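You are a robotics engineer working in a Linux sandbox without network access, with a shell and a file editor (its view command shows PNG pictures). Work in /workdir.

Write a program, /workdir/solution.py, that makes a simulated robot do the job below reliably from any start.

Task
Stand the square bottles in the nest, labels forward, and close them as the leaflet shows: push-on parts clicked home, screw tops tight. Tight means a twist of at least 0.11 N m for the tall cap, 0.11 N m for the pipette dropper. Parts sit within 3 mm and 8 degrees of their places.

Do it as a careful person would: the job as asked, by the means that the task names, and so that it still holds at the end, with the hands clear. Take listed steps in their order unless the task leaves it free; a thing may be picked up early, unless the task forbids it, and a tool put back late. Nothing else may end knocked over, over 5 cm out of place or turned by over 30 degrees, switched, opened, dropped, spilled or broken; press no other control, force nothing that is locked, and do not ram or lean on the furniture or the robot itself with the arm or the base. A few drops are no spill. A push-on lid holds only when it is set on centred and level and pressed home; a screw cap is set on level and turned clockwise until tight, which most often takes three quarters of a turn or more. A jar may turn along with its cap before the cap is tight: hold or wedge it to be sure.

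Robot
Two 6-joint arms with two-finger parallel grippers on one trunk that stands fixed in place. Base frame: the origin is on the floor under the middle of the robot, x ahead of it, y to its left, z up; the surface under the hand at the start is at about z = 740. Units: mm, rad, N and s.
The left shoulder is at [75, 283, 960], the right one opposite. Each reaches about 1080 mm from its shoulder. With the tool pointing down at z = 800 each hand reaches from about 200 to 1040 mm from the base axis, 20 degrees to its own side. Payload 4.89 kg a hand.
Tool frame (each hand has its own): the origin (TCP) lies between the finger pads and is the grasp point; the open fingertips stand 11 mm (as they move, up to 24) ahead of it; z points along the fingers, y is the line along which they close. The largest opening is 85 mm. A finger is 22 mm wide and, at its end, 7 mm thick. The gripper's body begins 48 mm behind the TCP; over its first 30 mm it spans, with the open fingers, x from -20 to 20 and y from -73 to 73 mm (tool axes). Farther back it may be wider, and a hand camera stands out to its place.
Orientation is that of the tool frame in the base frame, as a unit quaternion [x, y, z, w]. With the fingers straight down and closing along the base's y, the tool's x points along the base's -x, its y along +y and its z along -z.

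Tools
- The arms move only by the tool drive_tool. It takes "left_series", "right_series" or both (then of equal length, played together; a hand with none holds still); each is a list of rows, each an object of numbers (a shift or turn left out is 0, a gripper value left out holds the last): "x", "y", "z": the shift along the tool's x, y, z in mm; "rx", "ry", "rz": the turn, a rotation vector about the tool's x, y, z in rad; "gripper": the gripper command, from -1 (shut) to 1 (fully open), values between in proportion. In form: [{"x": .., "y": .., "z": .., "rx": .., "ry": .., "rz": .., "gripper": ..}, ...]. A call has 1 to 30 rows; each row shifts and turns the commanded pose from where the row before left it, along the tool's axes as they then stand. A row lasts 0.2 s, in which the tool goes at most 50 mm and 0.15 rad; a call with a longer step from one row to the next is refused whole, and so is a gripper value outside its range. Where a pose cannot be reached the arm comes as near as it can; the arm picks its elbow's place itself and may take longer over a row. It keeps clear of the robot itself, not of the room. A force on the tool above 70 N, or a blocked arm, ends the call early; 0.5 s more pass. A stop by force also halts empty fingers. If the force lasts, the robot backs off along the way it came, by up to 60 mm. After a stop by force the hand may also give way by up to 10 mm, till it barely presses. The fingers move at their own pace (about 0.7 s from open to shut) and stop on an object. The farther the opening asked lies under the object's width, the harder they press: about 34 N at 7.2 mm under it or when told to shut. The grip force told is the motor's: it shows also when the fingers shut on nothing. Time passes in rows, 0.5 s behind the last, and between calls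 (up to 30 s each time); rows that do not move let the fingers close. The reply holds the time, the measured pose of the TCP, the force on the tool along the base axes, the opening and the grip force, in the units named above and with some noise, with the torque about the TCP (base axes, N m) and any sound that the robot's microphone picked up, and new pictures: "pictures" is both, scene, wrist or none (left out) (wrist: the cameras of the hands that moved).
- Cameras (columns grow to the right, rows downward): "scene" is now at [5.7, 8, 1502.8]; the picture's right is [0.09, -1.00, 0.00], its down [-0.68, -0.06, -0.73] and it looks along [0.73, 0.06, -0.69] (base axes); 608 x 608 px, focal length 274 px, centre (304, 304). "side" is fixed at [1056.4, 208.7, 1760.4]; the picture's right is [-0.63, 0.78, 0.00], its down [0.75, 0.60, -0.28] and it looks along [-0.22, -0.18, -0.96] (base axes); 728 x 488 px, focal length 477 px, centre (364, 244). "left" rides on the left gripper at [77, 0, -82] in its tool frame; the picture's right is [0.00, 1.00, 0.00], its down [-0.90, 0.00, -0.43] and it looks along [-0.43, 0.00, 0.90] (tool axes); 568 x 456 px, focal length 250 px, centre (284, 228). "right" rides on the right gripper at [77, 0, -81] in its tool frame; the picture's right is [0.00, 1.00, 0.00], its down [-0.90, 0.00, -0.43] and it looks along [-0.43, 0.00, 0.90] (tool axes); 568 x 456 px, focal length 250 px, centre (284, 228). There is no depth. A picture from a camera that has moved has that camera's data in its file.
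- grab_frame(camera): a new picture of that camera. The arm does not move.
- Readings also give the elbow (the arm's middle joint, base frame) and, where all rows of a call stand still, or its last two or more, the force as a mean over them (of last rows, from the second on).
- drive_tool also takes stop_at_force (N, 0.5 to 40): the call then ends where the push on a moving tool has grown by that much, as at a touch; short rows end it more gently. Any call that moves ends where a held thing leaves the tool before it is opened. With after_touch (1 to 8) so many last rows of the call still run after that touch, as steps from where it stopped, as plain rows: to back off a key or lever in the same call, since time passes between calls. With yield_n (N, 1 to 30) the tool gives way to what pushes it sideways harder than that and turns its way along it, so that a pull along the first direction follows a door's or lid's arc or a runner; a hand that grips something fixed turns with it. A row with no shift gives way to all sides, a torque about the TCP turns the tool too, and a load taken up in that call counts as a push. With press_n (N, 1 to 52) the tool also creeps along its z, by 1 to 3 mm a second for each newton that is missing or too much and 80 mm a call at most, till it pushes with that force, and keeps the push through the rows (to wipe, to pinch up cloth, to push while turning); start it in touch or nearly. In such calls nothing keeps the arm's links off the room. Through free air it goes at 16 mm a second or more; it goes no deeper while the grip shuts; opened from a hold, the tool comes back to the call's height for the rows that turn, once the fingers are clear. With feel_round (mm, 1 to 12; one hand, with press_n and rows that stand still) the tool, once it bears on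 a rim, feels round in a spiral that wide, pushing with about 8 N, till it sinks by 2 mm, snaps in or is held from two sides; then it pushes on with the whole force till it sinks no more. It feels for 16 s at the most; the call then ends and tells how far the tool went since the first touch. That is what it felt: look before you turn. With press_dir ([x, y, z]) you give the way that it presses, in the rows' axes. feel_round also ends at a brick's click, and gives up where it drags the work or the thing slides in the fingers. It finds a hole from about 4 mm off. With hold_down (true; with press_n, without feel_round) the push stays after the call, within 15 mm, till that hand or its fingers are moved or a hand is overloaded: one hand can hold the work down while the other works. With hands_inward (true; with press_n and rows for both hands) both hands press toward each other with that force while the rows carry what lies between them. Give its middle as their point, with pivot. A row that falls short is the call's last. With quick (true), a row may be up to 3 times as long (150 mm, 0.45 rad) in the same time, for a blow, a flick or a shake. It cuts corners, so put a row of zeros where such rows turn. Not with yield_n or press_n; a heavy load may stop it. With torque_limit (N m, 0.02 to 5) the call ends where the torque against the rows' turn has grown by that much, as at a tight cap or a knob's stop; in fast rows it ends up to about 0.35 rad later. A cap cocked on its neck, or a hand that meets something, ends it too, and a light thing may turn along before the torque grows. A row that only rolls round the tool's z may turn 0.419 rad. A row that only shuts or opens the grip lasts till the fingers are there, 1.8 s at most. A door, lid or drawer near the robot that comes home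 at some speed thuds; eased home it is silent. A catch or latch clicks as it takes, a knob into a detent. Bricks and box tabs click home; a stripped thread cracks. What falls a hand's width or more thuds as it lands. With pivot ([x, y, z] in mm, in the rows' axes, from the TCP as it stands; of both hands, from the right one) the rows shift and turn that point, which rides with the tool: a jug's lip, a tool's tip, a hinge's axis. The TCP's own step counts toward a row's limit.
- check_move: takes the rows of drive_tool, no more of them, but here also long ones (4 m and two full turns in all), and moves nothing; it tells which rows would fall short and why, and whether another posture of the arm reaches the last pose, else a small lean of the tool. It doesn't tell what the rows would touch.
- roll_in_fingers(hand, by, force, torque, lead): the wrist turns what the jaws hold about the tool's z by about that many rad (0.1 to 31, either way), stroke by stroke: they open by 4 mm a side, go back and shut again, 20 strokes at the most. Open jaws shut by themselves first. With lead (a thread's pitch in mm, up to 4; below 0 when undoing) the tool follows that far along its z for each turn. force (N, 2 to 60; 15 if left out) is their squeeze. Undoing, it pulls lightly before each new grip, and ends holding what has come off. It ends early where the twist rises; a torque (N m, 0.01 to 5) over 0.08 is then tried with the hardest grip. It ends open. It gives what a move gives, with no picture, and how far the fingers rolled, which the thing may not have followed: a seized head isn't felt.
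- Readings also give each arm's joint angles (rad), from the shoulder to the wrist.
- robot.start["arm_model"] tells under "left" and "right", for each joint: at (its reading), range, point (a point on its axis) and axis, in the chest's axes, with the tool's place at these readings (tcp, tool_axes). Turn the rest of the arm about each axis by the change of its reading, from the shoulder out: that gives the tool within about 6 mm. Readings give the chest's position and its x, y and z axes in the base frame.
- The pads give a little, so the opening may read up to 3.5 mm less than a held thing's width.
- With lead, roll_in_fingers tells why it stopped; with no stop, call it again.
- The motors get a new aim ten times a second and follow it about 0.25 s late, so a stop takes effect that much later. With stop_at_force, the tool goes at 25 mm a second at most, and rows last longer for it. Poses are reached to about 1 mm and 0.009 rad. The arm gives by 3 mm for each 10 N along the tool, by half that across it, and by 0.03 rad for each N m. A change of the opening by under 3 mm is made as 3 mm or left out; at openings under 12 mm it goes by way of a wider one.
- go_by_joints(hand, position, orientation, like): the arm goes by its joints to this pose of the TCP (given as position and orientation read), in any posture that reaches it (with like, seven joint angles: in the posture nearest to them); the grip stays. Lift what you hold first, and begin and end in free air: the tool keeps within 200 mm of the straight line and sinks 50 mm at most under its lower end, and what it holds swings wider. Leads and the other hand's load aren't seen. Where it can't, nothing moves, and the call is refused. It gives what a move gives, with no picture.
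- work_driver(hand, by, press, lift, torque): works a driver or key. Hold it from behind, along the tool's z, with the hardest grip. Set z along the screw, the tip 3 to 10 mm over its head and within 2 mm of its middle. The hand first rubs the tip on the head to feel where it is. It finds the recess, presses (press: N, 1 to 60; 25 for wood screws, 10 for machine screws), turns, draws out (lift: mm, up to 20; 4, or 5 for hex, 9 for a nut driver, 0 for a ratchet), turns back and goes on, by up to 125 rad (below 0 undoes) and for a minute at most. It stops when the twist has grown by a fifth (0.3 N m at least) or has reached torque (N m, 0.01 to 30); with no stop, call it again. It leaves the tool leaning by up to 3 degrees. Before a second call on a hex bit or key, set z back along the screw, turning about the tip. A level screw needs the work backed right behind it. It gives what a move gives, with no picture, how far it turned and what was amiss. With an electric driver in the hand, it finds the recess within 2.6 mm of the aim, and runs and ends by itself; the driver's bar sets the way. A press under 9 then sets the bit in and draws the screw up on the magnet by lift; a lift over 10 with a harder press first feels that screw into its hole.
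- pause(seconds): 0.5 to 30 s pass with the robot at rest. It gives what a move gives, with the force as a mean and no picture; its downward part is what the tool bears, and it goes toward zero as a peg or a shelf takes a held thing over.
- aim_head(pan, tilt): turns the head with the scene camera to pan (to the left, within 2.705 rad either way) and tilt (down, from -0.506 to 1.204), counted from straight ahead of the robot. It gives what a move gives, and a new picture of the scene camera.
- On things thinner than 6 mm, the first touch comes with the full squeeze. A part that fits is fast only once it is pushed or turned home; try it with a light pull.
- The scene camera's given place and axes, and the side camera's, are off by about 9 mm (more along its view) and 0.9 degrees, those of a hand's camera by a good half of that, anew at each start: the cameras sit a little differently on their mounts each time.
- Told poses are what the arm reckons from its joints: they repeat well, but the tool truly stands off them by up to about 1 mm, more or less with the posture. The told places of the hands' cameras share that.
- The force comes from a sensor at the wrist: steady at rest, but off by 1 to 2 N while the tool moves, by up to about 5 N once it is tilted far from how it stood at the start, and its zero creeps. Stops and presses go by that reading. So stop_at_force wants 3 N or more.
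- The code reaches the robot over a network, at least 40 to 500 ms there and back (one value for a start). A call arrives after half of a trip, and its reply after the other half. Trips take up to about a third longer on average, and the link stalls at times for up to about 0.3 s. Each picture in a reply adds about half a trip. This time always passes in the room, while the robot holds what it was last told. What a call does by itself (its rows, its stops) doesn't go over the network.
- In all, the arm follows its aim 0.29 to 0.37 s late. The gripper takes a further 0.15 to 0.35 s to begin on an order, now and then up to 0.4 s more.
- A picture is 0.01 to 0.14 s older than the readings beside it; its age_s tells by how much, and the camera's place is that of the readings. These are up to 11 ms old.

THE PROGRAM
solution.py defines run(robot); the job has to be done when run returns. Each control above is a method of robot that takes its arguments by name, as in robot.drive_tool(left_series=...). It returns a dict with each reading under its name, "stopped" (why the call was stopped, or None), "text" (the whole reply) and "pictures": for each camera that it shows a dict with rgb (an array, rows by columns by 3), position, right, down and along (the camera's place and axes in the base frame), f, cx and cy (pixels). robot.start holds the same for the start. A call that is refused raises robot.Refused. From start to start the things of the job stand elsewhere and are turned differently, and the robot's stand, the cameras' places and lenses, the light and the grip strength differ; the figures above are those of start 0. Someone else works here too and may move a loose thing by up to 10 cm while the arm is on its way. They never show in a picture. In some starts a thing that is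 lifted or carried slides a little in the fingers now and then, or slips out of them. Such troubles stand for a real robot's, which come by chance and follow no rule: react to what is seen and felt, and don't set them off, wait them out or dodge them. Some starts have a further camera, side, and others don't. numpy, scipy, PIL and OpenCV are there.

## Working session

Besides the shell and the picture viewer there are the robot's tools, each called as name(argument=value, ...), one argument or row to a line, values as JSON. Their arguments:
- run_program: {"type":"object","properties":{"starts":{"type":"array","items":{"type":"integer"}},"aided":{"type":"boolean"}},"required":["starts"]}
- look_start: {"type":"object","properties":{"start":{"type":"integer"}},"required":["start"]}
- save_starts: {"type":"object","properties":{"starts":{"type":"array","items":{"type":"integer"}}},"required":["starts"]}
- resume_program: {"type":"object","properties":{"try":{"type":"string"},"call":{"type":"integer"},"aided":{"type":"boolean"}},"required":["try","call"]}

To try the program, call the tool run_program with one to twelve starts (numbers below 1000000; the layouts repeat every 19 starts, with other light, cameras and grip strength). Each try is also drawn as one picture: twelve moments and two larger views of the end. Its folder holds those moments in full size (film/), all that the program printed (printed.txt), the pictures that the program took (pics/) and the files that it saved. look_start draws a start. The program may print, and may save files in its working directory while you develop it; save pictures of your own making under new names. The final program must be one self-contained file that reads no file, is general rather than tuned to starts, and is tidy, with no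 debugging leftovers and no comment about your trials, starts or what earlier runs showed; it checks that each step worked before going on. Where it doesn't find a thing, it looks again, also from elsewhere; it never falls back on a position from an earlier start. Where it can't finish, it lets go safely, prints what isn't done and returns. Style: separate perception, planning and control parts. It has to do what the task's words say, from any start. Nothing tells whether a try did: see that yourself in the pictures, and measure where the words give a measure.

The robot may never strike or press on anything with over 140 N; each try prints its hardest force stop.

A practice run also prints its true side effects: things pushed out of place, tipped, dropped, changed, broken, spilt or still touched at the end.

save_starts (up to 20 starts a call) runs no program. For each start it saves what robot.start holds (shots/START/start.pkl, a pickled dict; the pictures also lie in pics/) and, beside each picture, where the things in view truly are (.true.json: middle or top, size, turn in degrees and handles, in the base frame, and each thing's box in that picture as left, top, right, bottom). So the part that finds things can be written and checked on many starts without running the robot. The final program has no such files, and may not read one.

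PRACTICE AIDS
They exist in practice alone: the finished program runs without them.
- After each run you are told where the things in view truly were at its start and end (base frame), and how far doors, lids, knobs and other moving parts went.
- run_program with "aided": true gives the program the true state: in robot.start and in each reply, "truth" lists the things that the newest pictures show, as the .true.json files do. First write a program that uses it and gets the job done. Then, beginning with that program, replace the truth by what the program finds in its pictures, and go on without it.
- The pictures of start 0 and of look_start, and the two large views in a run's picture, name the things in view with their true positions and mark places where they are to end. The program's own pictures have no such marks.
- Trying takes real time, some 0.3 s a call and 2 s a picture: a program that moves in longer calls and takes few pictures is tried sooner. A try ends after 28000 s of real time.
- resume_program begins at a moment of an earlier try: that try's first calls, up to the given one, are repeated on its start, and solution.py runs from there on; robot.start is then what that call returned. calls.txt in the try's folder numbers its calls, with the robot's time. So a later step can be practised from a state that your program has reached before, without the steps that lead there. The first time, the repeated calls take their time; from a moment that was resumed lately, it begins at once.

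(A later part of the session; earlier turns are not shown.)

```bash
cd /workdir && cat src/g_job.py src/f2_handler.py
```

```text
# ======================================================================================================
# The job
# ======================================================================================================

class Job:
    """Takes the steps in their order, checks each and tries it again if need be."""

    ATTEMPTS = 11

    def __init__(self, robot):
        self.rig, self.scene = Rig(robot), Scene()
        self.mover = Mover(self.rig, self.scene)
        self.observer = Observer(self.mover)
        self.handler = Handler(self.observer)
        self.open_steps = dict.fromkeys(STEPS, "it was not begun")

    def work(self):
        try:
            self.observer.survey()
            for names in ((*BOTTLES, *STEPS), STEPS):
                self.uncover()
                for name in names:
                    if name in self.open_steps and not self.open_steps.keys() & {STEPS[name].base, *STEPS[name].after}:
                        self.take_step(name)
            self.review()
            if not self.open_steps:
                print("All three bottles stand in the nest and are closed.")
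        except Trouble as trouble:
            print(f"Gave up: {trouble}.")
        finally:
            self.clear_hands()
        for name, reason in self.open_steps.items():
            print(f"Not done: the {name}; {reason}.")

    def uncover(self):
        """If the leaflet has fallen over the work, holds it aside and brings what lay under it to open ground."""
        loose = [name for name in self.open_steps if not self.scene.in_seat(name)]
        if not loose or self.scene.leaflet is None or self.scene.leaflet[2, 0] < 0:
            return
        trace("begin", "uncover")
        lifter = LeafletLifter(self.mover)
        try:
            lifter.take()
            for name, sighting in self.observer.find_covered(OTHER[lifter.hand], loose).items():
                self.bring_out(name, sighting)
        except Trouble as trouble:
            trace("trouble", trouble)
            print(f"Not all that lies under the leaflet was brought out: {trouble}.")
        self.mover.daring = 0
        try:
            lifter.put_back()
        except Trouble as trouble:
            trace("trouble", trouble)
            lifter.put_back()
        self.handler.free_hand()
        self.observer.find_leaflet_again()

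    def bring_out(self, name, sighting):
        """Moves a thing from the leaflet's place to open ground."""
        tried_grasps = []
        for _ in range(5):
            if sighting is None or not self.scene.is_covered(name, sighting.pose):
                return
            try:
                return self.handler.set_down(self.take(name, replace(sighting, oriented=False), 0, tried_grasps).goal)
            except Trouble as trouble:
                trace("trouble", trouble)
                self.handler.free_hand()
                sighting = self.observer.inspect(name, self.scene.poses[name])

    def take_step(self, name):
        """Moves a thing, by way of open ground if need be, till it is seen to sit right in its seat and is fast."""
        tried_grasps, detours, clicks, plan = [], 0, self.rig.clicks, None
        for _ in range(self.ATTEMPTS):
            trace("begin", name)
            self.mover.daring = 0
            try:
                if self.scene.in_seat(name):
                    sighting = self.secure(name, clicks)
                    if sighting is None:
                        del self.open_steps[name]
                        return
                else:
                    if plan and plan.final:
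                        plan = None
                        self.review()
                    sighting = self.observer.locate(name, self.open_steps)
                    if sighting is None:
                        self.open_steps[name] = "it was not found"
                        return
                self.open_steps[name] = "it does not sit right"
                plan = self.take(name, sighting, detours, tried_grasps)
                clicks = self.rig.clicks
                if plan.final:
                    self.handler.set_in(plan.goal)
                else:
                    self.handler.set_down(plan.goal)
                    detours += 1
            except Trouble as trouble:
                trace("trouble", trouble)
                self.open_steps[name] = str(trouble)
                self.handler.free_hand()

    def take(self, name, sighting, detours, tried_grasps):
        """Picks a thing up for its best transfer, and gives that. The hand goes into soft clutter only if it must."""
        hands = [hand for hand in HANDS if hand != self.mover.busy]
        for daring in (0, 8, 16, 30):
            self.mover.daring = daring
            plans = plan_transfers(name, sighting.pose, hands, self.scene, self.handler.space_for(name),
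                                   sighting.oriented, 35 * 3 ** detours, tried_grasps)
            if plans:
                trace("plan", name, plans[0])
                tried_grasps.append(sighting.pose @ plans[0].grasp)
                self.handler.pick(name, plans[0], sighting)
                return plans[0]
        raise Trouble("it is out of the fingers' reach")

    def secure(self, name, clicks_before):
        """Checks a thing in its seat and fastens it. Gives None if all is well, else how it is seen to sit."""
        step, handler = STEPS[name], self.handler
        amiss = self.check_seat(name, step.rest + 4)
        if amiss:
            self.review()
            amiss = self.check_seat(name, step.rest + 4)
        if amiss or not step.fastening:
            return amiss
        fast = handler.press_home(name, clicks_before) if step.fastening == "push" else handler.screw_tight(name)
        if not fast:
            amiss = self.check_seat(name, 2.5)
            if amiss and step.fastening == "screw":
                handler.unscrew(name)
        if not amiss:
            self.scene.poses[name][2, 3] = self.scene.seat(name)[2, 3]
        return amiss

    def check_seat(self, name, height):
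        """Looks at a thing in its seat. Gives None if it sits right and no higher than given, else how it sits."""
        sighting, seat, top = self.observer.measure_seated(name), self.scene.seat(name), SHAPES[name].height * EZ
        if sighting is None:
            self.scene.note_fall(name, seat[:3, 3])
            raise Trouble("it did not stay in its seat")
        off = carry(sighting.pose, top) - carry(seat, top)
        turn = np.degrees(length(turn_between(seat, aligned(name, sighting.pose, seat))))
        if length(off[:2]) > 4 or off[2] > height or turn > 8:
            self.scene.poses[name] = sighting.pose
            return sighting
        self.scene.poses[name] = shifted(seat, [*off[:2].clip(-POCKET_PLAY, POCKET_PLAY), STEPS[name].rest])
        return None

    def review(self):
        """Looks whether the nest has slid or a seated bottle has been tipped, and straightens such a bottle."""
        bottles = [name for name in BOTTLES if name not in self.open_steps]
        for _ in range(3):
            tipped = self.observer.look_over_nest(bottles)
            if not tipped:
                return
            for name, pose in tipped.items():
                self.handler.straighten(name, pose)
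        raise Trouble("a bottle does not stay upright in its pocket")

    def clear_hands(self):
        """Lets go of anything that is held and takes both hands away from the work."""
        if self.scene.board is None:
            return
        for action in (self.handler.free_hand, *(partial(self.mover.park, hand) for hand in HANDS)):
            try:
                action()
            except Trouble as trouble:
                print(f"The hands are not clear: {trouble}.")


def run(robot):
    Job(robot).work()
# ======================================================================================================
# Control: handling things
# ======================================================================================================

@dataclass
class Hold:
    """A thing in a hand."""
    name: str
    hand: str
    grasp: np.ndarray
    width: float
    origin: np.ndarray  # the tool's pose when it was taken


class Handler:
    """Takes things, puts them down, sets them in and fastens them."""

    def __init__(self, observer):
        self.observer, self.mover, self.rig, self.scene = observer, observer.mover, observer.rig, observer.scene
        self.hold = None

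    def space_for(self, name):
        return partial(self.mover.space, without=[name], alone=True)

    def pick(self, name, plan, sighting):
        """Takes a loose thing and lifts it."""
        rig, hand, pose, waist = self.rig, plan.hand, sighting.pose, SHAPES[name].waist * EZ
        self.mover.park(OTHER[hand])
        rig.grip(hand, plan.opening)
        self.mover.reach(hand, pose @ plan.grasp @ frame(at=plan.approach))
        seen = self.observer.recheck(name, hand, sighting)
        if seen is None:
            raise Trouble("it is no longer where it was")
        turn = spin(EZ, np.degrees(pose[2, :3] @ turn_between(pose, seen)))
        tool = turned_about(pose @ plan.grasp, carry(pose, waist), turn)
        tool = shifted(tool, (carry(seen, waist) - carry(pose, waist)) * [1, 1, 0])
        way_in = -tool[:3, :3] @ plan.approach
        rig.settle(hand, shifted(tool, -way_in), 0.7)
        try:
            self._close_in(plan, tool, way_in)
        except Trouble:
            rig.grip(hand, plan.opening)
            rig.line(hand, shifted(tool, -way_in))
            raise
        self.hold = Hold(name, hand, inverse(seen) @ rig.pose(hand), rig.opening(hand), rig.pose(hand))
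        lift = (STEPS[name].entry + 8) * EZ if self.scene.in_seat(name) else 6 * EZ - 0.2 * way_in
        del self.scene.poses[name]
        rig.line(hand, shifted(rig.aim(hand), lift))

    def _close_in(self, plan, tool, way_in):
        rig, hand = self.rig, plan.hand
        if rig.feel(hand, way_in, 6):
            trace("met", hand, (rig.pose(hand) - tool)[:3, 3])
            if length((rig.pose(hand) - tool)[:3, 3]) > 4:
                raise Trouble("the fingers met something on the way in")
            rig.line(hand, shifted(rig.aim(hand), 0.5 * EZ))
        width = rig.grip(hand, 0)
        trace("shut", hand, (rig.pose(hand) - tool)[:3, 3])
        if not plan.width - 5 < width < plan.width + 2.5:
            raise Trouble("the fingers did not close on it")

    def _carry_to(self, goal):
        """Takes the held thing to a pose."""
        hold = self.hold
        self.mover.reach(hold.hand, goal @ hold.grasp, load_balls(hold.name, hold.grasp), 0.75)
        if self.rig.opening(hold.hand) < 3:
            raise Trouble("it slipped out of the fingers")

    def _measure(self, goal, base=None):
        """Measures the grasp anew on the way to a goal; tells how far it has changed."""
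        hold, before = self.hold, self.hold.grasp
        later = [goal @ before, backed(goal @ before, STAND_OFF)]
        hold.grasp = self.observer.measure_held(hold.name, hold.hand, before, later, base)
        return distance_between(before, hold.grasp)

    def _room_at(self, goal):
        """The hand's clearance if it lets the thing go at a goal, held as it now is."""
        hold = self.hold
        return room_to_let_go((goal @ hold.grasp)[None], self.space_for(hold.name)(hold.hand))[0]

    def _replan(self, planner, goal, *arguments):
        """Of the goals that a planner finds for the thing as it is now held, the one that is most like the given."""
        hold, width = self.hold, self.rig.opening(self.hold.hand)
        held = {hold.hand: np.array([(hold.grasp, width, width, np.zeros(3), 0)], GRASP)}
        pose = hold.origin @ inverse(hold.grasp)
        plans = planner(hold.name, pose, held, self.scene, self.space_for(hold.name), *arguments)
        if not plans:
            raise Trouble("it sits askew in the fingers")
        return min(plans, key=lambda plan: plan.cost + 0.5 * distance_between(goal, plan.goal)).goal

    def _let_go(self, pose):
        hold, self.hold = self.hold, None
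        self.scene.poses[hold.name] = pose
        self.rig.grip(hold.hand, self.rig.opening(hold.hand) + 9)
        self.rig.withdraw(hold.hand, backed(self.rig.aim(hold.hand), STAND_OFF))

    def set_down(self, goal):
        """Puts the held thing down on open ground."""
        rig, hold = self.rig, self.hold
        if self._room_at(goal) < 0:
            goal = self._replan(ways_to_ground, goal, 0)
        self._carry_to(shifted(goal, 24 * EZ))
        if goal[2, 2] > 0.9:
            if self._measure(goal) > 5 or self._room_at(goal) < 0:
                goal = self._replan(ways_to_ground, goal, 0)
            self._carry_to(shifted(goal, 24 * EZ))
        rig.feel(hold.hand, -19 * EZ, 4) or rig.feel(hold.hand, -10 * EZ, 3, 0.8)
        trace("down", hold.hand, (rig.pose(hold.hand) @ inverse(hold.grasp) - goal)[:3, 3])
        self._let_go(goal)

    def set_in(self, goal):
        """Lowers the held thing into its seat and lets it go there."""
        rig, hold, step = self.rig, self.hold, STEPS[self.hold.name]
        base = (NEST, self.scene.nest) if step.base == "nest" else (SHAPES[step.base], self.scene.poses[step.base])
        for _ in range(5):
            seat = frame(goal[:3, :3], self.scene.seat(hold.name)[:3, 3])
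            self._carry_to(shifted(seat, (step.entry + 16) * EZ))
            if self._measure(goal, base) > 7 or self._room_at(goal) < -3:
                goal = self._replan(ways_into_seat, goal)
                continue
            above = shifted(seat, (step.entry + 6) * EZ) @ hold.grasp
            rig.line(hold.hand, above)
            rig.settle(hold.hand, above)
            if self._lower_into(seat):
                return self._let_go(shifted(seat, step.rest * EZ))
            rig.line(hold.hand, shifted(above, 8 * EZ))
        raise Trouble("it does not go in")

    def _lower_into(self, seat):
        """Lowers the held thing till it bears, feeling round if that is on a rim; tells whether it is in."""
        rig, hold, step = self.rig, self.hold, STEPS[self.hold.name]

        def is_in():
            trace("in", hold.hand, (rig.pose(hold.hand) @ inverse(hold.grasp) - seat)[:3, 3])
            return (rig.pose(hold.hand) @ inverse(hold.grasp) - seat)[2, 3] < min(step.entry - 3, 9)

        rig.feel(hold.hand, -(step.entry + 10) * EZ, 4.5, 1.4)
        if is_in():
            return True
        rig.feel_round(hold.hand)
        return is_in()

    def free_hand(self):
        """After trouble: puts down what is held, or notes where it may have fallen."""
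        if self.hold is None:
            return
        rig, hold = self.rig, self.hold
        pose = rig.pose(hold.hand) @ inverse(hold.grasp)
        try:
            if rig.opening(hold.hand) > 3:
                self.set_down(self._replan(ways_to_ground, pose, 0))
        except Trouble as trouble:
            trace("trouble", trouble)
            if self.hold and rig.opening(hold.hand) > 3:
                self.mover.reach(hold.hand, shifted(hold.origin, 60 * EZ), load_balls(hold.name, hold.grasp))
                rig.feel(hold.hand, -60 * EZ, 4)
                self._let_go(rig.pose(hold.hand) @ inverse(hold.grasp))
        if self.hold:
            self.scene.note_fall(hold.name, rig.pose(hold.hand)[:3, 3])
            self.hold = None

    def _come_from_above(self, name, height, opening, all_round=False, line=np.zeros(3)):
        """Takes the better hand to a stand-off over a thing; gives it and its pose with the TCP at a height.

        The fingers close along the given line if they can.
        """
        point = carry(self.scene.poses[name], height * EZ)
        options = [((hand, tool), cost + 200 * abs(tool[:3, 0] @ line)) for hand in HANDS
                   for tool, cost in poses_from_above(point, self.space_for(name)(hand, opening), all_round)]
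        if not options:
            raise Trouble("it is out of reach from above")
        hand, tool = min(options, key=SECOND)[0]
        self.mover.park(OTHER[hand])
        self.mover.reach(hand, backed(tool, STAND_OFF))
        self.rig.grip(hand, opening)
        self.rig.settle(hand, backed(tool, STAND_OFF), 0.7)
        return hand, tool

    def press_home(self, name, clicks_before):
        """Presses a push-on part down with the fingertips; tells whether it has clicked."""
        rig, (height, opening) = self.rig, STEPS[name].ledge
        hand, tool = self._come_from_above(name, height + fingertip(opening), opening)
        try:
            touched = rig.feel(hand, -(STAND_OFF + 5) * EZ, 4, 2.5)
            trace("touch", hand, (rig.pose(hand) - tool)[:3, 3])
            if not touched or (rig.pose(hand) - tool)[2, 3] > 5:
                raise Trouble("the fingertips did not meet it where they should")
            for force in (24, 38, 52):
                rig.press(hand, force)
                trace("press", hand, (rig.pose(hand) - tool)[:3, 3])
                if rig.clicks > clicks_before:
                    return True
            return False
        finally:
            rig.withdraw(hand, backed(tool, STAND_OFF + 10))

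    def screw_tight(self, name):
        """Turns a screw top till it is tight; tells whether it took about as many turns as a thread has."""
        rig, width, total = self.rig, 2 * SHAPES[name].radius, 0.0
        hand, tool = self._come_from_above(name, STEPS[name].band[1] - 17 + fingertip(width), width + 12, True)
        try:
            if rig.feel(hand, -STAND_OFF * EZ, 5) and (rig.pose(hand) - tool)[2, 3] > 4:
                raise Trouble("the fingers met something on the way in")
            for _ in range(2):
                rolled, tight = rig.screw(hand, 11.0, 15, TIGHTENING_TORQUE)
                trace("screw", hand, (rig.pose(hand) - tool)[:3, 3])
                total += rolled
                if tight:
                    return total > 4
                rig.line(hand, frame(rig.aim(hand)[:3, :3], tool[:3, 3]))
            raise Trouble("it does not get tight")
        finally:
            rig.grip(hand, max(rig.opening(hand), width + 8))
            rig.withdraw(hand, shifted(rig.aim(hand), (STAND_OFF + 10) * EZ))

    def unscrew(self, name):
        """Takes a screw top off its thread and leaves it resting on the neck."""
        rig, width = self.rig, 2 * SHAPES[name].radius
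        hand, tool = self._come_from_above(name, STEPS[name].band[1] - 17 + fingertip(width), width + 12, True)
        try:
            rig.feel(hand, -STAND_OFF * EZ, 5)
            rig.screw(hand, -11.0, 40, 1.0)
            rig.feel(hand, -8 * EZ, 3, 1)
        finally:
            rig.grip(hand, width + 12)
            rig.withdraw(hand, shifted(rig.aim(hand), (STAND_OFF + 10) * EZ))

    def straighten(self, name, pose):
        """Stands a bottle that is tipped in its pocket upright, by closing the fingers on its top."""
        rig, tips = self.rig, SHAPES[name].height - 4
        hand, tool = self._come_from_above(name, tips + fingertip(25), FULL_OPENING, line=unit(pose[:3, 2] * [1, 1, 0]))
        try:
            if rig.feel(hand, -STAND_OFF * EZ, 5):
                raise Trouble("the fingers met something on the way in")
            rig.grip(hand, 0)
            rig.feel(hand, -12 * EZ, 6, 1)
        finally:
            rig.grip(hand, FULL_OPENING)
            rig.withdraw(hand, backed(tool, STAND_OFF + 20))
```

```bash
cd /workdir && cat src/e_control.py src/d1_paths.py
```

```text
# ======================================================================================================
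# Control: the robot's calls
# ======================================================================================================

class Trouble(Exception):
    """A step did not go as planned."""


class Rig:
    """The robot's arms, grippers and cameras, worked by poses in the base frame."""

    ROW_LIMIT = 30
    GIVE = 0.5  # how far the aim lies beyond a tool that presses, for each newton

    def __init__(self, robot):
        self.robot, self.reply, self.clicks = robot, robot.start, 0
        self.arms = {hand: Arm(hand, robot.start) for hand in HANDS}
        self.lenses = {hand: Lens(CAMERA_MOUNT) for hand in HANDS}
        self._aims = {hand: self._told(hand) for hand in HANDS}

    def _call(self, control, **arguments):
        try:
            reply = getattr(self.robot, control)(**arguments)
        except self.robot.Refused as refusal:
            raise Trouble(f"the robot refused: {refusal}") from refusal
        self.clicks += any(sound in str(reply.get("heard")) for sound in ("snap", "click"))
        return reply

    def _told(self, hand):
        return frame(Rotation.from_quat(self.reply[hand + "_orientation"]).as_matrix(), self.reply[hand + "_position"])

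    def _reckon(self, hand, slack=0.0):
        """Sets a hand's aim to where it stands, as far as the two differ by more than the arm's usual error."""
        told, aim = self._told(hand), self._aims[hand]
        rotation = (told if length(turn_between(told, aim)) > 0.018 else aim)[:3, :3]
        self._aims[hand] = frame(rotation, (told if length((told - aim)[:3, 3]) > slack else aim)[:3, 3])

    def pose(self, hand):
        return shifted(self._told(hand), self.lenses[hand].bias)

    def aim(self, hand):
        """The pose that the hand was last told to take."""
        return shifted(self._aims[hand], self.lenses[hand].bias)

    def opening(self, hand):
        return self.reply[hand + "_grip_width"]

    def load(self, hand):
        """The downward force on the tool."""
        return -self.reply[hand + "_ft_force"][2]

    def posture(self, hand):
        return np.delete(self.reply[hand + "_joint angles"], 2)

    def balls(self, hand, later=()):
        """Balls that cover an arm and its hand as they stand, and as they will at some later tool poses."""
        tools = np.array([self.pose(hand), *later])
        q = self.arms[hand].joints(tools)[0]
        q[0] = self.posture(hand)
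        (links, link_radii), (centres, radii) = self.arms[hand].balls(q), hand_balls(round(self.opening(hand)))
        return (np.concatenate([links, carry(tools, centres[::-3])], 1).reshape(-1, 3),
                np.tile(np.concatenate([link_radii, radii[::-3] + 8]), len(tools)))

    def view(self, hand):
        """A new picture from a hand that is at rest."""
        picture = self._call("grab_frame", camera=hand)["pictures"][hand]
        carrier = frame(picture_pose(picture)[:3, :3] @ CAMERA_MOUNT[:3, :3].T, self._told(hand)[:3, 3])
        other = inverse(self.pose(hand)) @ self.pose(OTHER[hand])
        screens = hand_solids(self.opening(hand)) + [s.placed(other) for s in hand_solids(self.opening(OTHER[hand]))]
        return View(picture, carrier, self.lenses[hand], screens)

    def head_view(self, aim=None):
        """The head's picture from the start, or a new one at a pan and a tilt."""
        reply = self._call("aim_head", pan=aim[0], tilt=aim[1]) if aim else self.robot.start
        picture = reply["pictures"]["scene"]
        view = View(picture, np.eye(4), Lens(picture_pose(picture)))
        view.lens.cast = colour_cast([view])
        return view

    def grip(self, hand, opening):
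        """Drives the fingers to an opening, by way of a wider one if it is near; tells the one that they reached."""
        change = abs(opening - self.opening(hand))
        if change > 1:
            openings = [opening + 7, opening] if change < 3.5 else [opening]
            rows = [{"gripper": float(np.clip(2 * value / FULL_OPENING - 1, -1, 1))} for value in openings]
            self.reply = self._call("drive_tool", **{hand + "_series": rows + [{}]})
        return self.opening(hand)

    def drive(self, hand, poses, **options):
        """One call that takes the hand through the poses, a row for each; tells why it stopped, if it did."""
        poses = shifted(np.array(poses), -np.asarray(self.lenses[hand].bias))
        steps = inverse(np.concatenate([[self._aims[hand]], poses[:-1]])) @ poses
        values = np.hstack([steps[:, :3, 3].round(4), Rotation.from_matrix(steps[:, :3, :3]).as_rotvec().round(6)])
        rows = [dict(zip(("x", "y", "z", "rx", "ry", "rz"), map(float, row))) for row in values]
        self.reply = self._call("drive_tool", **{hand + "_series": rows}, **options)
        self._aims[hand] = poses[-1]
        stopped = self.reply["stopped"]
        if stopped:
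            self._reckon(hand)
        if "leant on" in self.reply["text"] or stopped and not options and "left the tool" not in stopped:
            self.arms[hand].barred.append(self.posture(hand))
        return stopped

    def turn_wrist_over(self, hand, goal):
        """Goes by the joints to a pose, with the wrist in its other posture."""
        arm, aim = self.arms[hand].with_wrist(-self.arms[hand].flip), shifted(goal, -self.lenses[hand].bias)
        self.reply = self._call("go_by_joints", hand=hand, position=aim[:3, 3].tolist(),
                                orientation=Rotation.from_matrix(aim[:3, :3]).as_quat().tolist(),
                                like=np.insert(arm.joints(aim)[0], 2, 0).tolist())
        self.arms[hand], self._aims[hand] = arm.with_wrist(np.sign(self.posture(hand)[4])), aim
        self._reckon(hand, 3.5)
        if self.arms[hand].flip != arm.flip:
            raise Trouble("the wrist did not turn over")

    def follow(self, hand, ways, pace=1.0):
        """Runs along straight ways, easing in and out of each, and comes to rest."""
        poses = []
        for way in ways:
            shift, turn = length(np.diff(way[:, :3, 3], axis=0)).max(), length(turn_between(way[:-1], way[1:])).max()
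            count = int((len(way) - 1) * max(shift / 30, turn / 0.092) / pace) + 3
            s = np.arange(1, count + 1) / count
            for place in (3 * s ** 2 - 2 * s ** 3) * (len(way) - 1):
                i = min(int(place), len(way) - 2)
                poses.append(blend(way[i], way[i + 1], [place - i])[0])
            poses.append(way[-1])
        poses += [poses[-1]]
        for i in range(0, len(poses), self.ROW_LIMIT):
            if self.drive(hand, poses[i:i + self.ROW_LIMIT]):
                raise Trouble(self.reply["stopped"])
        self._reckon(hand, 3.5)

    def line(self, hand, goal, pace=0.5):
        self.follow(hand, [blend(self.aim(hand), goal, [0, 1])], pace)

    def withdraw(self, hand, goal):
        """Goes straight to a pose, going on if the hand stops where it comes free of a thing."""
        try:
            self.line(hand, goal)
        except Trouble:
            self.line(hand, goal)

    def settle(self, hand, goal, within=0.4):
        """Takes out what the arm has fallen short of a pose by."""
        for _ in range(2):
            error = inverse(self.pose(hand)) @ goal
            if distance_between(error, np.eye(4)) > 14:
                raise Trouble("the arm did not get there")
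            if length(error[:3, 3]) > within:
                self.drive(hand, 3 * [self.aim(hand) @ error])

    def feel(self, hand, shift, force, row=3.0):
        """Moves by a shift till the push on the tool has grown by a force; tells whether it did."""
        count = min(int(length(shift) / row) + 1, self.ROW_LIMIT - 1)
        shares = np.minimum(np.arange(1, count + 2) / count, 1)
        return bool(self.drive(hand, shifted(self.aim(hand), shares[:, None] * shift), stop_at_force=force))

    def press(self, hand, force):
        """Pushes along the fingers with a force, which stays on till the hand moves."""
        self.drive(hand, 12 * [self.aim(hand)], press_n=force)
        self._reckon(hand)
        self._aims[hand] = backed(self._aims[hand], self.GIVE * self.load(hand))

    def feel_round(self, hand):
        """Slides a held thing that bears on a rim round in a spiral till it sinks."""
        aim = self.aim(hand)
        self.drive(hand, 5 * [aim], press_n=5, feel_round=4, press_dir=(-aim[2, :3]).tolist())
        self._reckon(hand)

    def screw(self, hand, by, squeeze, torque):
        """Turns what is between the fingers along its thread; tells how far, and whether the torque was reached."""
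        self.reply = self._call("roll_in_fingers", hand=hand, by=by, force=squeeze, torque=torque,
                                lead=float(np.copysign(THREAD_PITCH, by)))
        self._aims[hand] = self._aims[hand] @ frame(axes_from(EZ, self._told(hand)[:3, 0] @ self._aims[hand][:3, :3]))
        self._reckon(hand)
        return self.reply["fingers rolled"], "torque asked" in str(self.reply["stopped"])


class Mover:
    """Moves the hands along paths that keep clear of the scene and of each other."""

    def __init__(self, rig, scene):
        self.rig, self.scene = rig, scene
        self.headroom = 0.0  # kept over the whole table while things on it are not yet found
        self.daring = 0.0    # how far into soft clutter the hand may go where there is no other way
        self.busy = None     # a hand that has to stay where it is

    def space(self, hand, opening=None, without=(), load=None, alone=False):
        solids = self.scene.obstacles("clutter", *without) + [s.grown(-self.daring) for s in self.scene.clutter]
        if self.headroom:
            solids.append(Solid.between((-420, -700, 0), (420, 500, self.headroom)).placed(self.scene.board))
        return Space(self.rig.arms[hand], solids, self.rig.opening(hand) if opening is None else opening, load,
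                     None if alone and not self.busy else self.rig.balls(OTHER[hand]), 10 - self.daring / 3)

    def go(self, hand, goal, space=None, pace=1.0):
        """Takes a hand to a goal, or a little way back if it meets something; tells whether there was a path."""
        if hand == self.busy:
            return False
        if distance_between(self.rig.aim(hand), goal) < 1:
            return True
        ways = (space or self.space(hand)).path(self.rig.aim(hand), goal)
        trace("go", hand, ways)
        if not ways:
            return False
        touches = len(self.rig.arms[hand].barred)
        try:
            self.rig.follow(hand, ways, pace)
        except Trouble:
            if len(self.rig.arms[hand].barred) > touches:
                poses = np.concatenate(ways)
                self.rig.line(hand, poses[max(distance_between(self.rig.pose(hand), poses).argmin() - 5, 0)])
            raise
        return True

    def reach(self, hand, goal, load=None, pace=1.0):
        """Takes a hand to a goal, with the other one making room if need be."""
        space = self.space(hand, load=load)
        if space.clearance(goal)[0] < 0 or not self.go(hand, goal, space, pace):
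            self.park(OTHER[hand])
            if not self.go(hand, goal, self.space(hand, load=load), pace):
                raise Trouble("there is no free path")

    def park(self, hand):
        """Takes a hand up and out to its own side."""
        side = 1 if hand == "left" else -1
        goal = frame(spin(EZ, -60 * side) @ TOOL_DOWN, (560, 520 * side, TABLE_HEIGHT + 380))
        for _ in range(3):
            if hand == self.busy or distance_between(self.rig.aim(hand), goal) < 20 or self.go(hand, goal):
                return
            self.rig.feel(hand, 20 * (EZ - self.rig.aim(hand)[:3, 2]), 8, 5)
        raise Trouble("the arm has no way out")

    def set_wrist(self, hand, flip):
        """Brings a wrist into one of its two postures, high over the table, where the two lie close together."""
        arm, side = self.rig.arms[hand], 1 if hand == "left" else -1
        if arm.flip != flip:
            fingers = heading(-side * (90 + 22 * np.array([arm.flip, flip])))
            before, after = backed(frame(axes_from(fingers, EZ), (540, 286 * side, TABLE_HEIGHT + 400)), -arm.tool)
            self.reach(hand, before)
            self.rig.turn_wrist_over(hand, after)
# ======================================================================================================
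# Planning: the arms, collisions and paths
# ======================================================================================================

class Arm:
    """Closed-form kinematics of one arm. The left arm is worked out as the mirror image of a right one."""

    def __init__(self, hand, start):
        model = start["arm_model"][hand]
        mirror = 1.0 if hand == "right" else -1.0
        self.mirror = np.diag([1.0, mirror, 1.0, 1.0])
        points = (np.array(model["point"] + [model["tcp"]]) + start["chest position"]) * [1, mirror, 1]
        base, _, _, elbow, wrist1, wrist2, flange, tcp = points
        inward = heading(90 + np.degrees(model["at"][0]))
        link = unit(np.array(model["axis"][5]) * [1, mirror, 1])
        self.base = base
        self.upper, self.fore = length(np.cross(elbow - base, inward)), length(wrist1 - elbow)
        self.offset = (wrist2 - base) @ inward
        self.wrist = abs((flange - wrist2) @ link)
        self.tool = length(np.cross(tcp - wrist2, link))
        self.limits = np.delete(np.array(model["range"]), 2, 0) + np.outer([.05, .05, .25, .08, .1, .08], [1, -1])
        self.limits[3, 1], self.limits[4] = 4.05, (0.27, 2.62)  # beyond these the hand nears its own arm
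        self.flip = 1     # -1 with the wrist turned over
        self.barred = []  # postures at which the arm has met something

    def with_wrist(self, flip):
        """The same arm with its wrist in the given one of its two postures."""
        arm = copy.deepcopy(self)
        arm.flip, arm.limits[4] = flip, np.sort(flip * np.abs(self.limits[4]))
        return arm

    def joints(self, poses):
        """The joint angles for tool poses, and whether each is within reach."""
        poses = self.mirror @ poses @ self.mirror
        centre = poses[..., :3, 3] - self.tool * poses[..., :3, 2] - self.base
        radius = np.maximum(length(centre[..., :2]), self.offset + 1)
        pan = np.arctan2(centre[..., 1], centre[..., 0]) - np.arcsin(self.offset / radius)
        hand = spin(EZ, -np.degrees(pan)) @ poses[..., :3, :3] @ TOOL_DOWN
        pitch = np.arctan2(self.flip * hand[..., 0, 2], self.flip * hand[..., 2, 2])
        out = np.sqrt(radius ** 2 - self.offset ** 2) - self.wrist * np.cos(pitch)
        up = centre[..., 2] + self.wrist * np.sin(pitch)
        bend = (out ** 2 + up ** 2 - self.upper ** 2 - self.fore ** 2) / (2 * self.upper * self.fore)
        elbow = np.arccos(np.clip(bend, -1, 1))
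        lift = np.arctan2(out, up) - np.arctan2(self.fore * np.sin(elbow), self.upper + self.fore * np.cos(elbow))
        q = np.stack([pan, lift, elbow, lift + elbow - pitch, self.flip * np.arccos(np.clip(-hand[..., 1, 2], -1, 1)),
                      np.arctan2(-self.flip * hand[..., 1, 0], self.flip * hand[..., 1, 1])], -1)
        return q, ((q > self.limits[:, 0]) & (q < self.limits[:, 1])).all(-1)

    def rotations(self, q):
        """The tool's orientation at these joint angles."""
        d = np.degrees(q).T
        hand = spin(EZ, d[0]) @ spin(EY, d[1] + d[2] - d[3]) @ spin(EX, 90 - d[4]) @ spin(EZ, -d[5]) @ TOOL_DOWN
        return self.mirror[:3, :3] @ hand @ self.mirror[:3, :3]

    def balls(self, q):
        """Centres and radii of balls that cover the links, for a stack of postures."""
        out, inward = heading(np.degrees(q[:, 0])), heading(90 + np.degrees(q[:, 0]))

        def leaning(angle):
            return np.sin(angle)[:, None] * out + np.cos(angle)[:, None] * EZ

        elbow = self.base + self.upper * leaning(q[:, 1])
        wrist1 = elbow + self.fore * leaning(q[:, 1] + q[:, 2])
        wrist2 = wrist1 + self.offset * inward
        link = leaning(q[:, 1] + q[:, 2] - q[:, 3] + np.pi / 2)
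        tubes = [(wrist2 - 40 * link, wrist2 + self.wrist * link, 48, 43, 5),
                 (wrist1 + 45 * inward, wrist2 - 35 * inward, 43, 43, 3)]
        tubes += [(wrist1 + a * inward, elbow + b * inward, 68, 66, 11) for a, b in ((-38, 0), (30, 42))]
        tubes += [(elbow + a * inward, (2 * self.base + elbow) / 3 + a * inward, 79, 76, 8) for a in (108, 174)]
        centres = np.concatenate([np.linspace(a, b, n, axis=1) for a, b, _, _, n in tubes], 1)
        return centres @ self.mirror[:3, :3], np.concatenate([np.linspace(*tube[2:]) for tube in tubes])

    def way(self, a, b):
        """Poses along a straight line of the TCP, with the wrist turning the way that its joints allow."""
        qa, qb = self.joints(a)[0], self.joints(b)[0]
        count = int(max(length(b[:3, 3] - a[:3, 3]) / 12, np.abs(qb - qa).max() / 0.07)) + 3
        poses = blend(a, b, np.linspace(0, 1, count))
        if length(turn_between(a, b)) > 0.3 or np.abs(qb - qa).max() > 2:
            poses[:, :3, :3] = self.rotations(np.linspace(qa, qb, count))
        return poses

    def strain(self, q):
        """A cost that grows toward a stretched elbow and toward the ends of the wrist's ranges."""
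        room = np.minimum(q - self.limits[:, 0], self.limits[:, 1] - q)
        return (np.clip(1 - room / 0.35, 0, 1) ** 2).sum(-1)


class Space:
    """What one hand, at a given opening and with what it holds, has to keep clear of."""

    BODY_MARGIN, OTHER_ARM_MARGIN, FAR = 4.0, 25.0, 30.0

    def __init__(self, arm, solids, opening, load=None, other_balls=None, arm_margin=10.0):
        self.arm, self.solids, self.other_balls, self.arm_margin = arm, solids, other_balls, arm_margin
        centres, radii = hand_balls(round(opening))
        radii = radii + self.BODY_MARGIN * (radii > 5)
        self.camera_balls = np.flatnonzero(centres[:, 0] > 60)
        if load is not None:
            centres, radii = np.vstack([centres, load[0]]), np.concatenate([radii, load[1]])
        self.centres, self.radii = centres, radii

    def clearance(self, poses):
        """For each tool pose the least gap to anything, FAR at most; minus infinity if it is out of reach."""
        poses = poses.reshape(-1, 4, 4)
        q, within = self.arm.joints(poses)
        gaps = np.full(len(poses), -np.inf)
        for chunk in np.array_split(np.flatnonzero(within), within.sum() // 400 + 1):
            if len(chunk):
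                gaps[chunk] = self._gaps(poses[chunk], q[chunk])
        return gaps

    def _gaps(self, poses, q):
        hand = carry(poses, self.centres)
        links, link_radii = self.arm.balls(q)
        own = length(hand[:, self.camera_balls, None] - links[:, None, 5:30]) - link_radii[5:30].clip(0, 52)
        gaps = self._room(np.concatenate([hand, links], 1), np.concatenate([self.radii, link_radii + self.arm_margin]))
        for posture in self.arm.barred:
            gaps = np.minimum(gaps, 400 * length((q - posture)[:, :3]) - 35)
        return np.minimum(3 * (own.min((1, 2)) - 22), gaps)

    def _room(self, centres, radii):
        """For each of a stack of sets of balls, the least gap to the solids and to the other arm."""
        low, high = centres.min(0, initial=9e3), centres.max(0, initial=-9e3)
        middle, spread = (low + high) / 2, (high - low) / 2 + radii[:, None] + self.FAR
        gaps = np.full(len(centres), self.FAR)
        for solid in self.solids:
            reach = np.abs(solid.pose[:3, :3]) @ solid.half
            near = (np.abs(middle - solid.pose[:3, 3]) < spread + reach).all(1)
            if near.any():
                gaps = np.minimum(gaps, (solid.distance(centres[:, near]) - radii[near]).min(1))
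        if self.other_balls is not None:
            others, other_radii = self.other_balls
            other_radii = other_radii + self.OTHER_ARM_MARGIN
            near = (np.abs(middle[:, None] - others) < spread[:, None] + other_radii[:, None]).all(2)
            i, j = np.nonzero(near & (radii > 1)[:, None])
            if len(i):
                gaps = np.minimum(gaps, (length(centres[:, i] - others[j]) - radii[i] - other_radii[j]).min(1))
        return gaps

    def crowding(self, poses):
        """A cost that grows as the arm's links or the gripper's body come near anything."""
        links, radii = self.arm.balls(self.arm.joints(poses)[0])
        body = self.radii > 20
        return ((self.FAR - self._room(links, radii)) ** 2
                + np.maximum(12 - self._room(carry(poses, self.centres[body]), self.radii[body]), 0) ** 2) / 10

    def clearance_along(self, *stages):
        """The least clearance over several stacks of poses; later stacks are tried only where there is hope."""
        gaps = self.clearance(stages[0])
        for poses in stages[1:]:
            alive = gaps > 0
            gaps[alive] = np.minimum(gaps[alive], self.clearance(poses[alive]))
        return gaps

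    def _is_free(self, poses, margin, ends):
        """Whether a way keeps the margin; near the path's two ends, as little as they have will do."""
        q = self.arm.joints(poses)[0]
        if np.abs(np.diff(q, axis=0)).max() > 0.45:
            return False
        need = np.full(len(poses), float(margin))
        for end, gap in ends:
            away = distance_between(end, poses)
            need = np.minimum(need, gap - 0.3 + 0.15 * away if np.isfinite(gap) else np.where(away < 40, gap, margin))
        return (self.clearance(poses) >= need).all()

    def _stations(self, start, goal, extra, rng):
        """Poses that a path may go through."""
        stations = []
        for end, other in ((start, goal), (goal, start)):
            inward = unit((self.arm.base - end[:3, 3]) * [1, 1, 0])
            stations += [backed(end, 50), backed(end, 110)]
            for rise in (30, 70, 120, 200, 300):
                stations += [shifted(end, rise * EZ), shifted(end, rise * (EZ + 0.5 * inward)),
                             frame(other[:3, :3], end[:3, 3] + rise * EZ)]
        direct = self.arm.way(start, goal)
        for _ in range(extra):
            rotation = direct[rng.integers(len(direct)), :3, :3]
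            if rng.random() < 0.4:
                rotation = axes_from(-EZ, np.cross(rotation[:, 1], -EZ))
            at = direct[rng.integers(len(direct)), :3, 3] + rng.uniform([-150, -150, 0], [120, 150, 320])
            stations.append(frame(rotation, at))
        return np.array(stations)

    def path(self, start, goal):
        """A list of straight ways from start to goal (a lazy roadmap search), or None."""
        rng = np.random.default_rng(0)
        ends = [(end, self.clearance(end)[0]) for end in (start, goal)]
        for margin, extra in ((18, 20), (12, 60), (5, 120)):
            stations = self._stations(start, goal, extra, rng)
            nodes = np.concatenate([[start, goal], stations[self.clearance(stations) > margin / 2]])
            q, at = self.arm.joints(nodes)[0], nodes[:, :3, 3]
            cost = np.hypot(length(at[:, None] - at), 90 * length(q[:, None, 3:] - q[:, 3:])) + 30
            done, queue = {0: []}, [(cost[0, j] + cost[j, 1], cost[0, j], 0, j) for j in range(1, len(nodes))]
            heapq.heapify(queue)
            for _ in range(2500):
                if not queue:
                    break
                _, spent, i, j = heapq.heappop(queue)
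                if j in done:
                    continue
                way = self.arm.way(nodes[i], nodes[j])
                if not self._is_free(way, margin, ends):
                    continue
                done[j] = done[i] + [way]
                if j == 1:
                    return done[j]
                for k in set(range(len(nodes))) - set(done):
                    heapq.heappush(queue, (spent + cost[j, k] + cost[k, 1], spent + cost[j, k], j, k))
        return None


def way_back(ways, pose):
    """The ways that lead back to the start of a path from a pose on it."""
    gaps = [distance_between(pose, way) for way in ways]
    last = int(np.argmin([gap.min() for gap in gaps]))
    return [way[::-1] for way in [*ways[:last], ways[last][:max(gaps[last].argmin(), 1) + 1]]][::-1]


def view_poses(target, distances, directions, rows=(-0.55, -0.2)):
    """Tool poses whose camera has the target clear above the fingers, with each one's direction from the target."""
    index, distance, row, roll = grid(range(len(directions)), distances, rows, np.arange(0, 360, 20))
    toward = unit(np.asarray(directions, float))[index]
    in_picture = axes_from(np.stack([0 * row, row, 0 * row + 1], -1), EX)
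    rotation = axes_from(-toward, EY + 0.01 * EX) @ spin(EZ, roll) @ np.swapaxes(in_picture, 1, 2)
    return frame(rotation, target + distance[:, None] * toward) @ inverse(CAMERA_MOUNT), toward


def dome(leans, step=20):
    """Directions that lean from the vertical by the given angles, to all sides."""
    lean, azimuth = grid(leans, np.arange(0, 360, step))
    keep = (lean > 0) | (azimuth == 0)
    return (heading(azimuth) * np.sin(np.radians(lean))[:, None] + np.cos(np.radians(lean))[:, None] * EZ)[keep]
```

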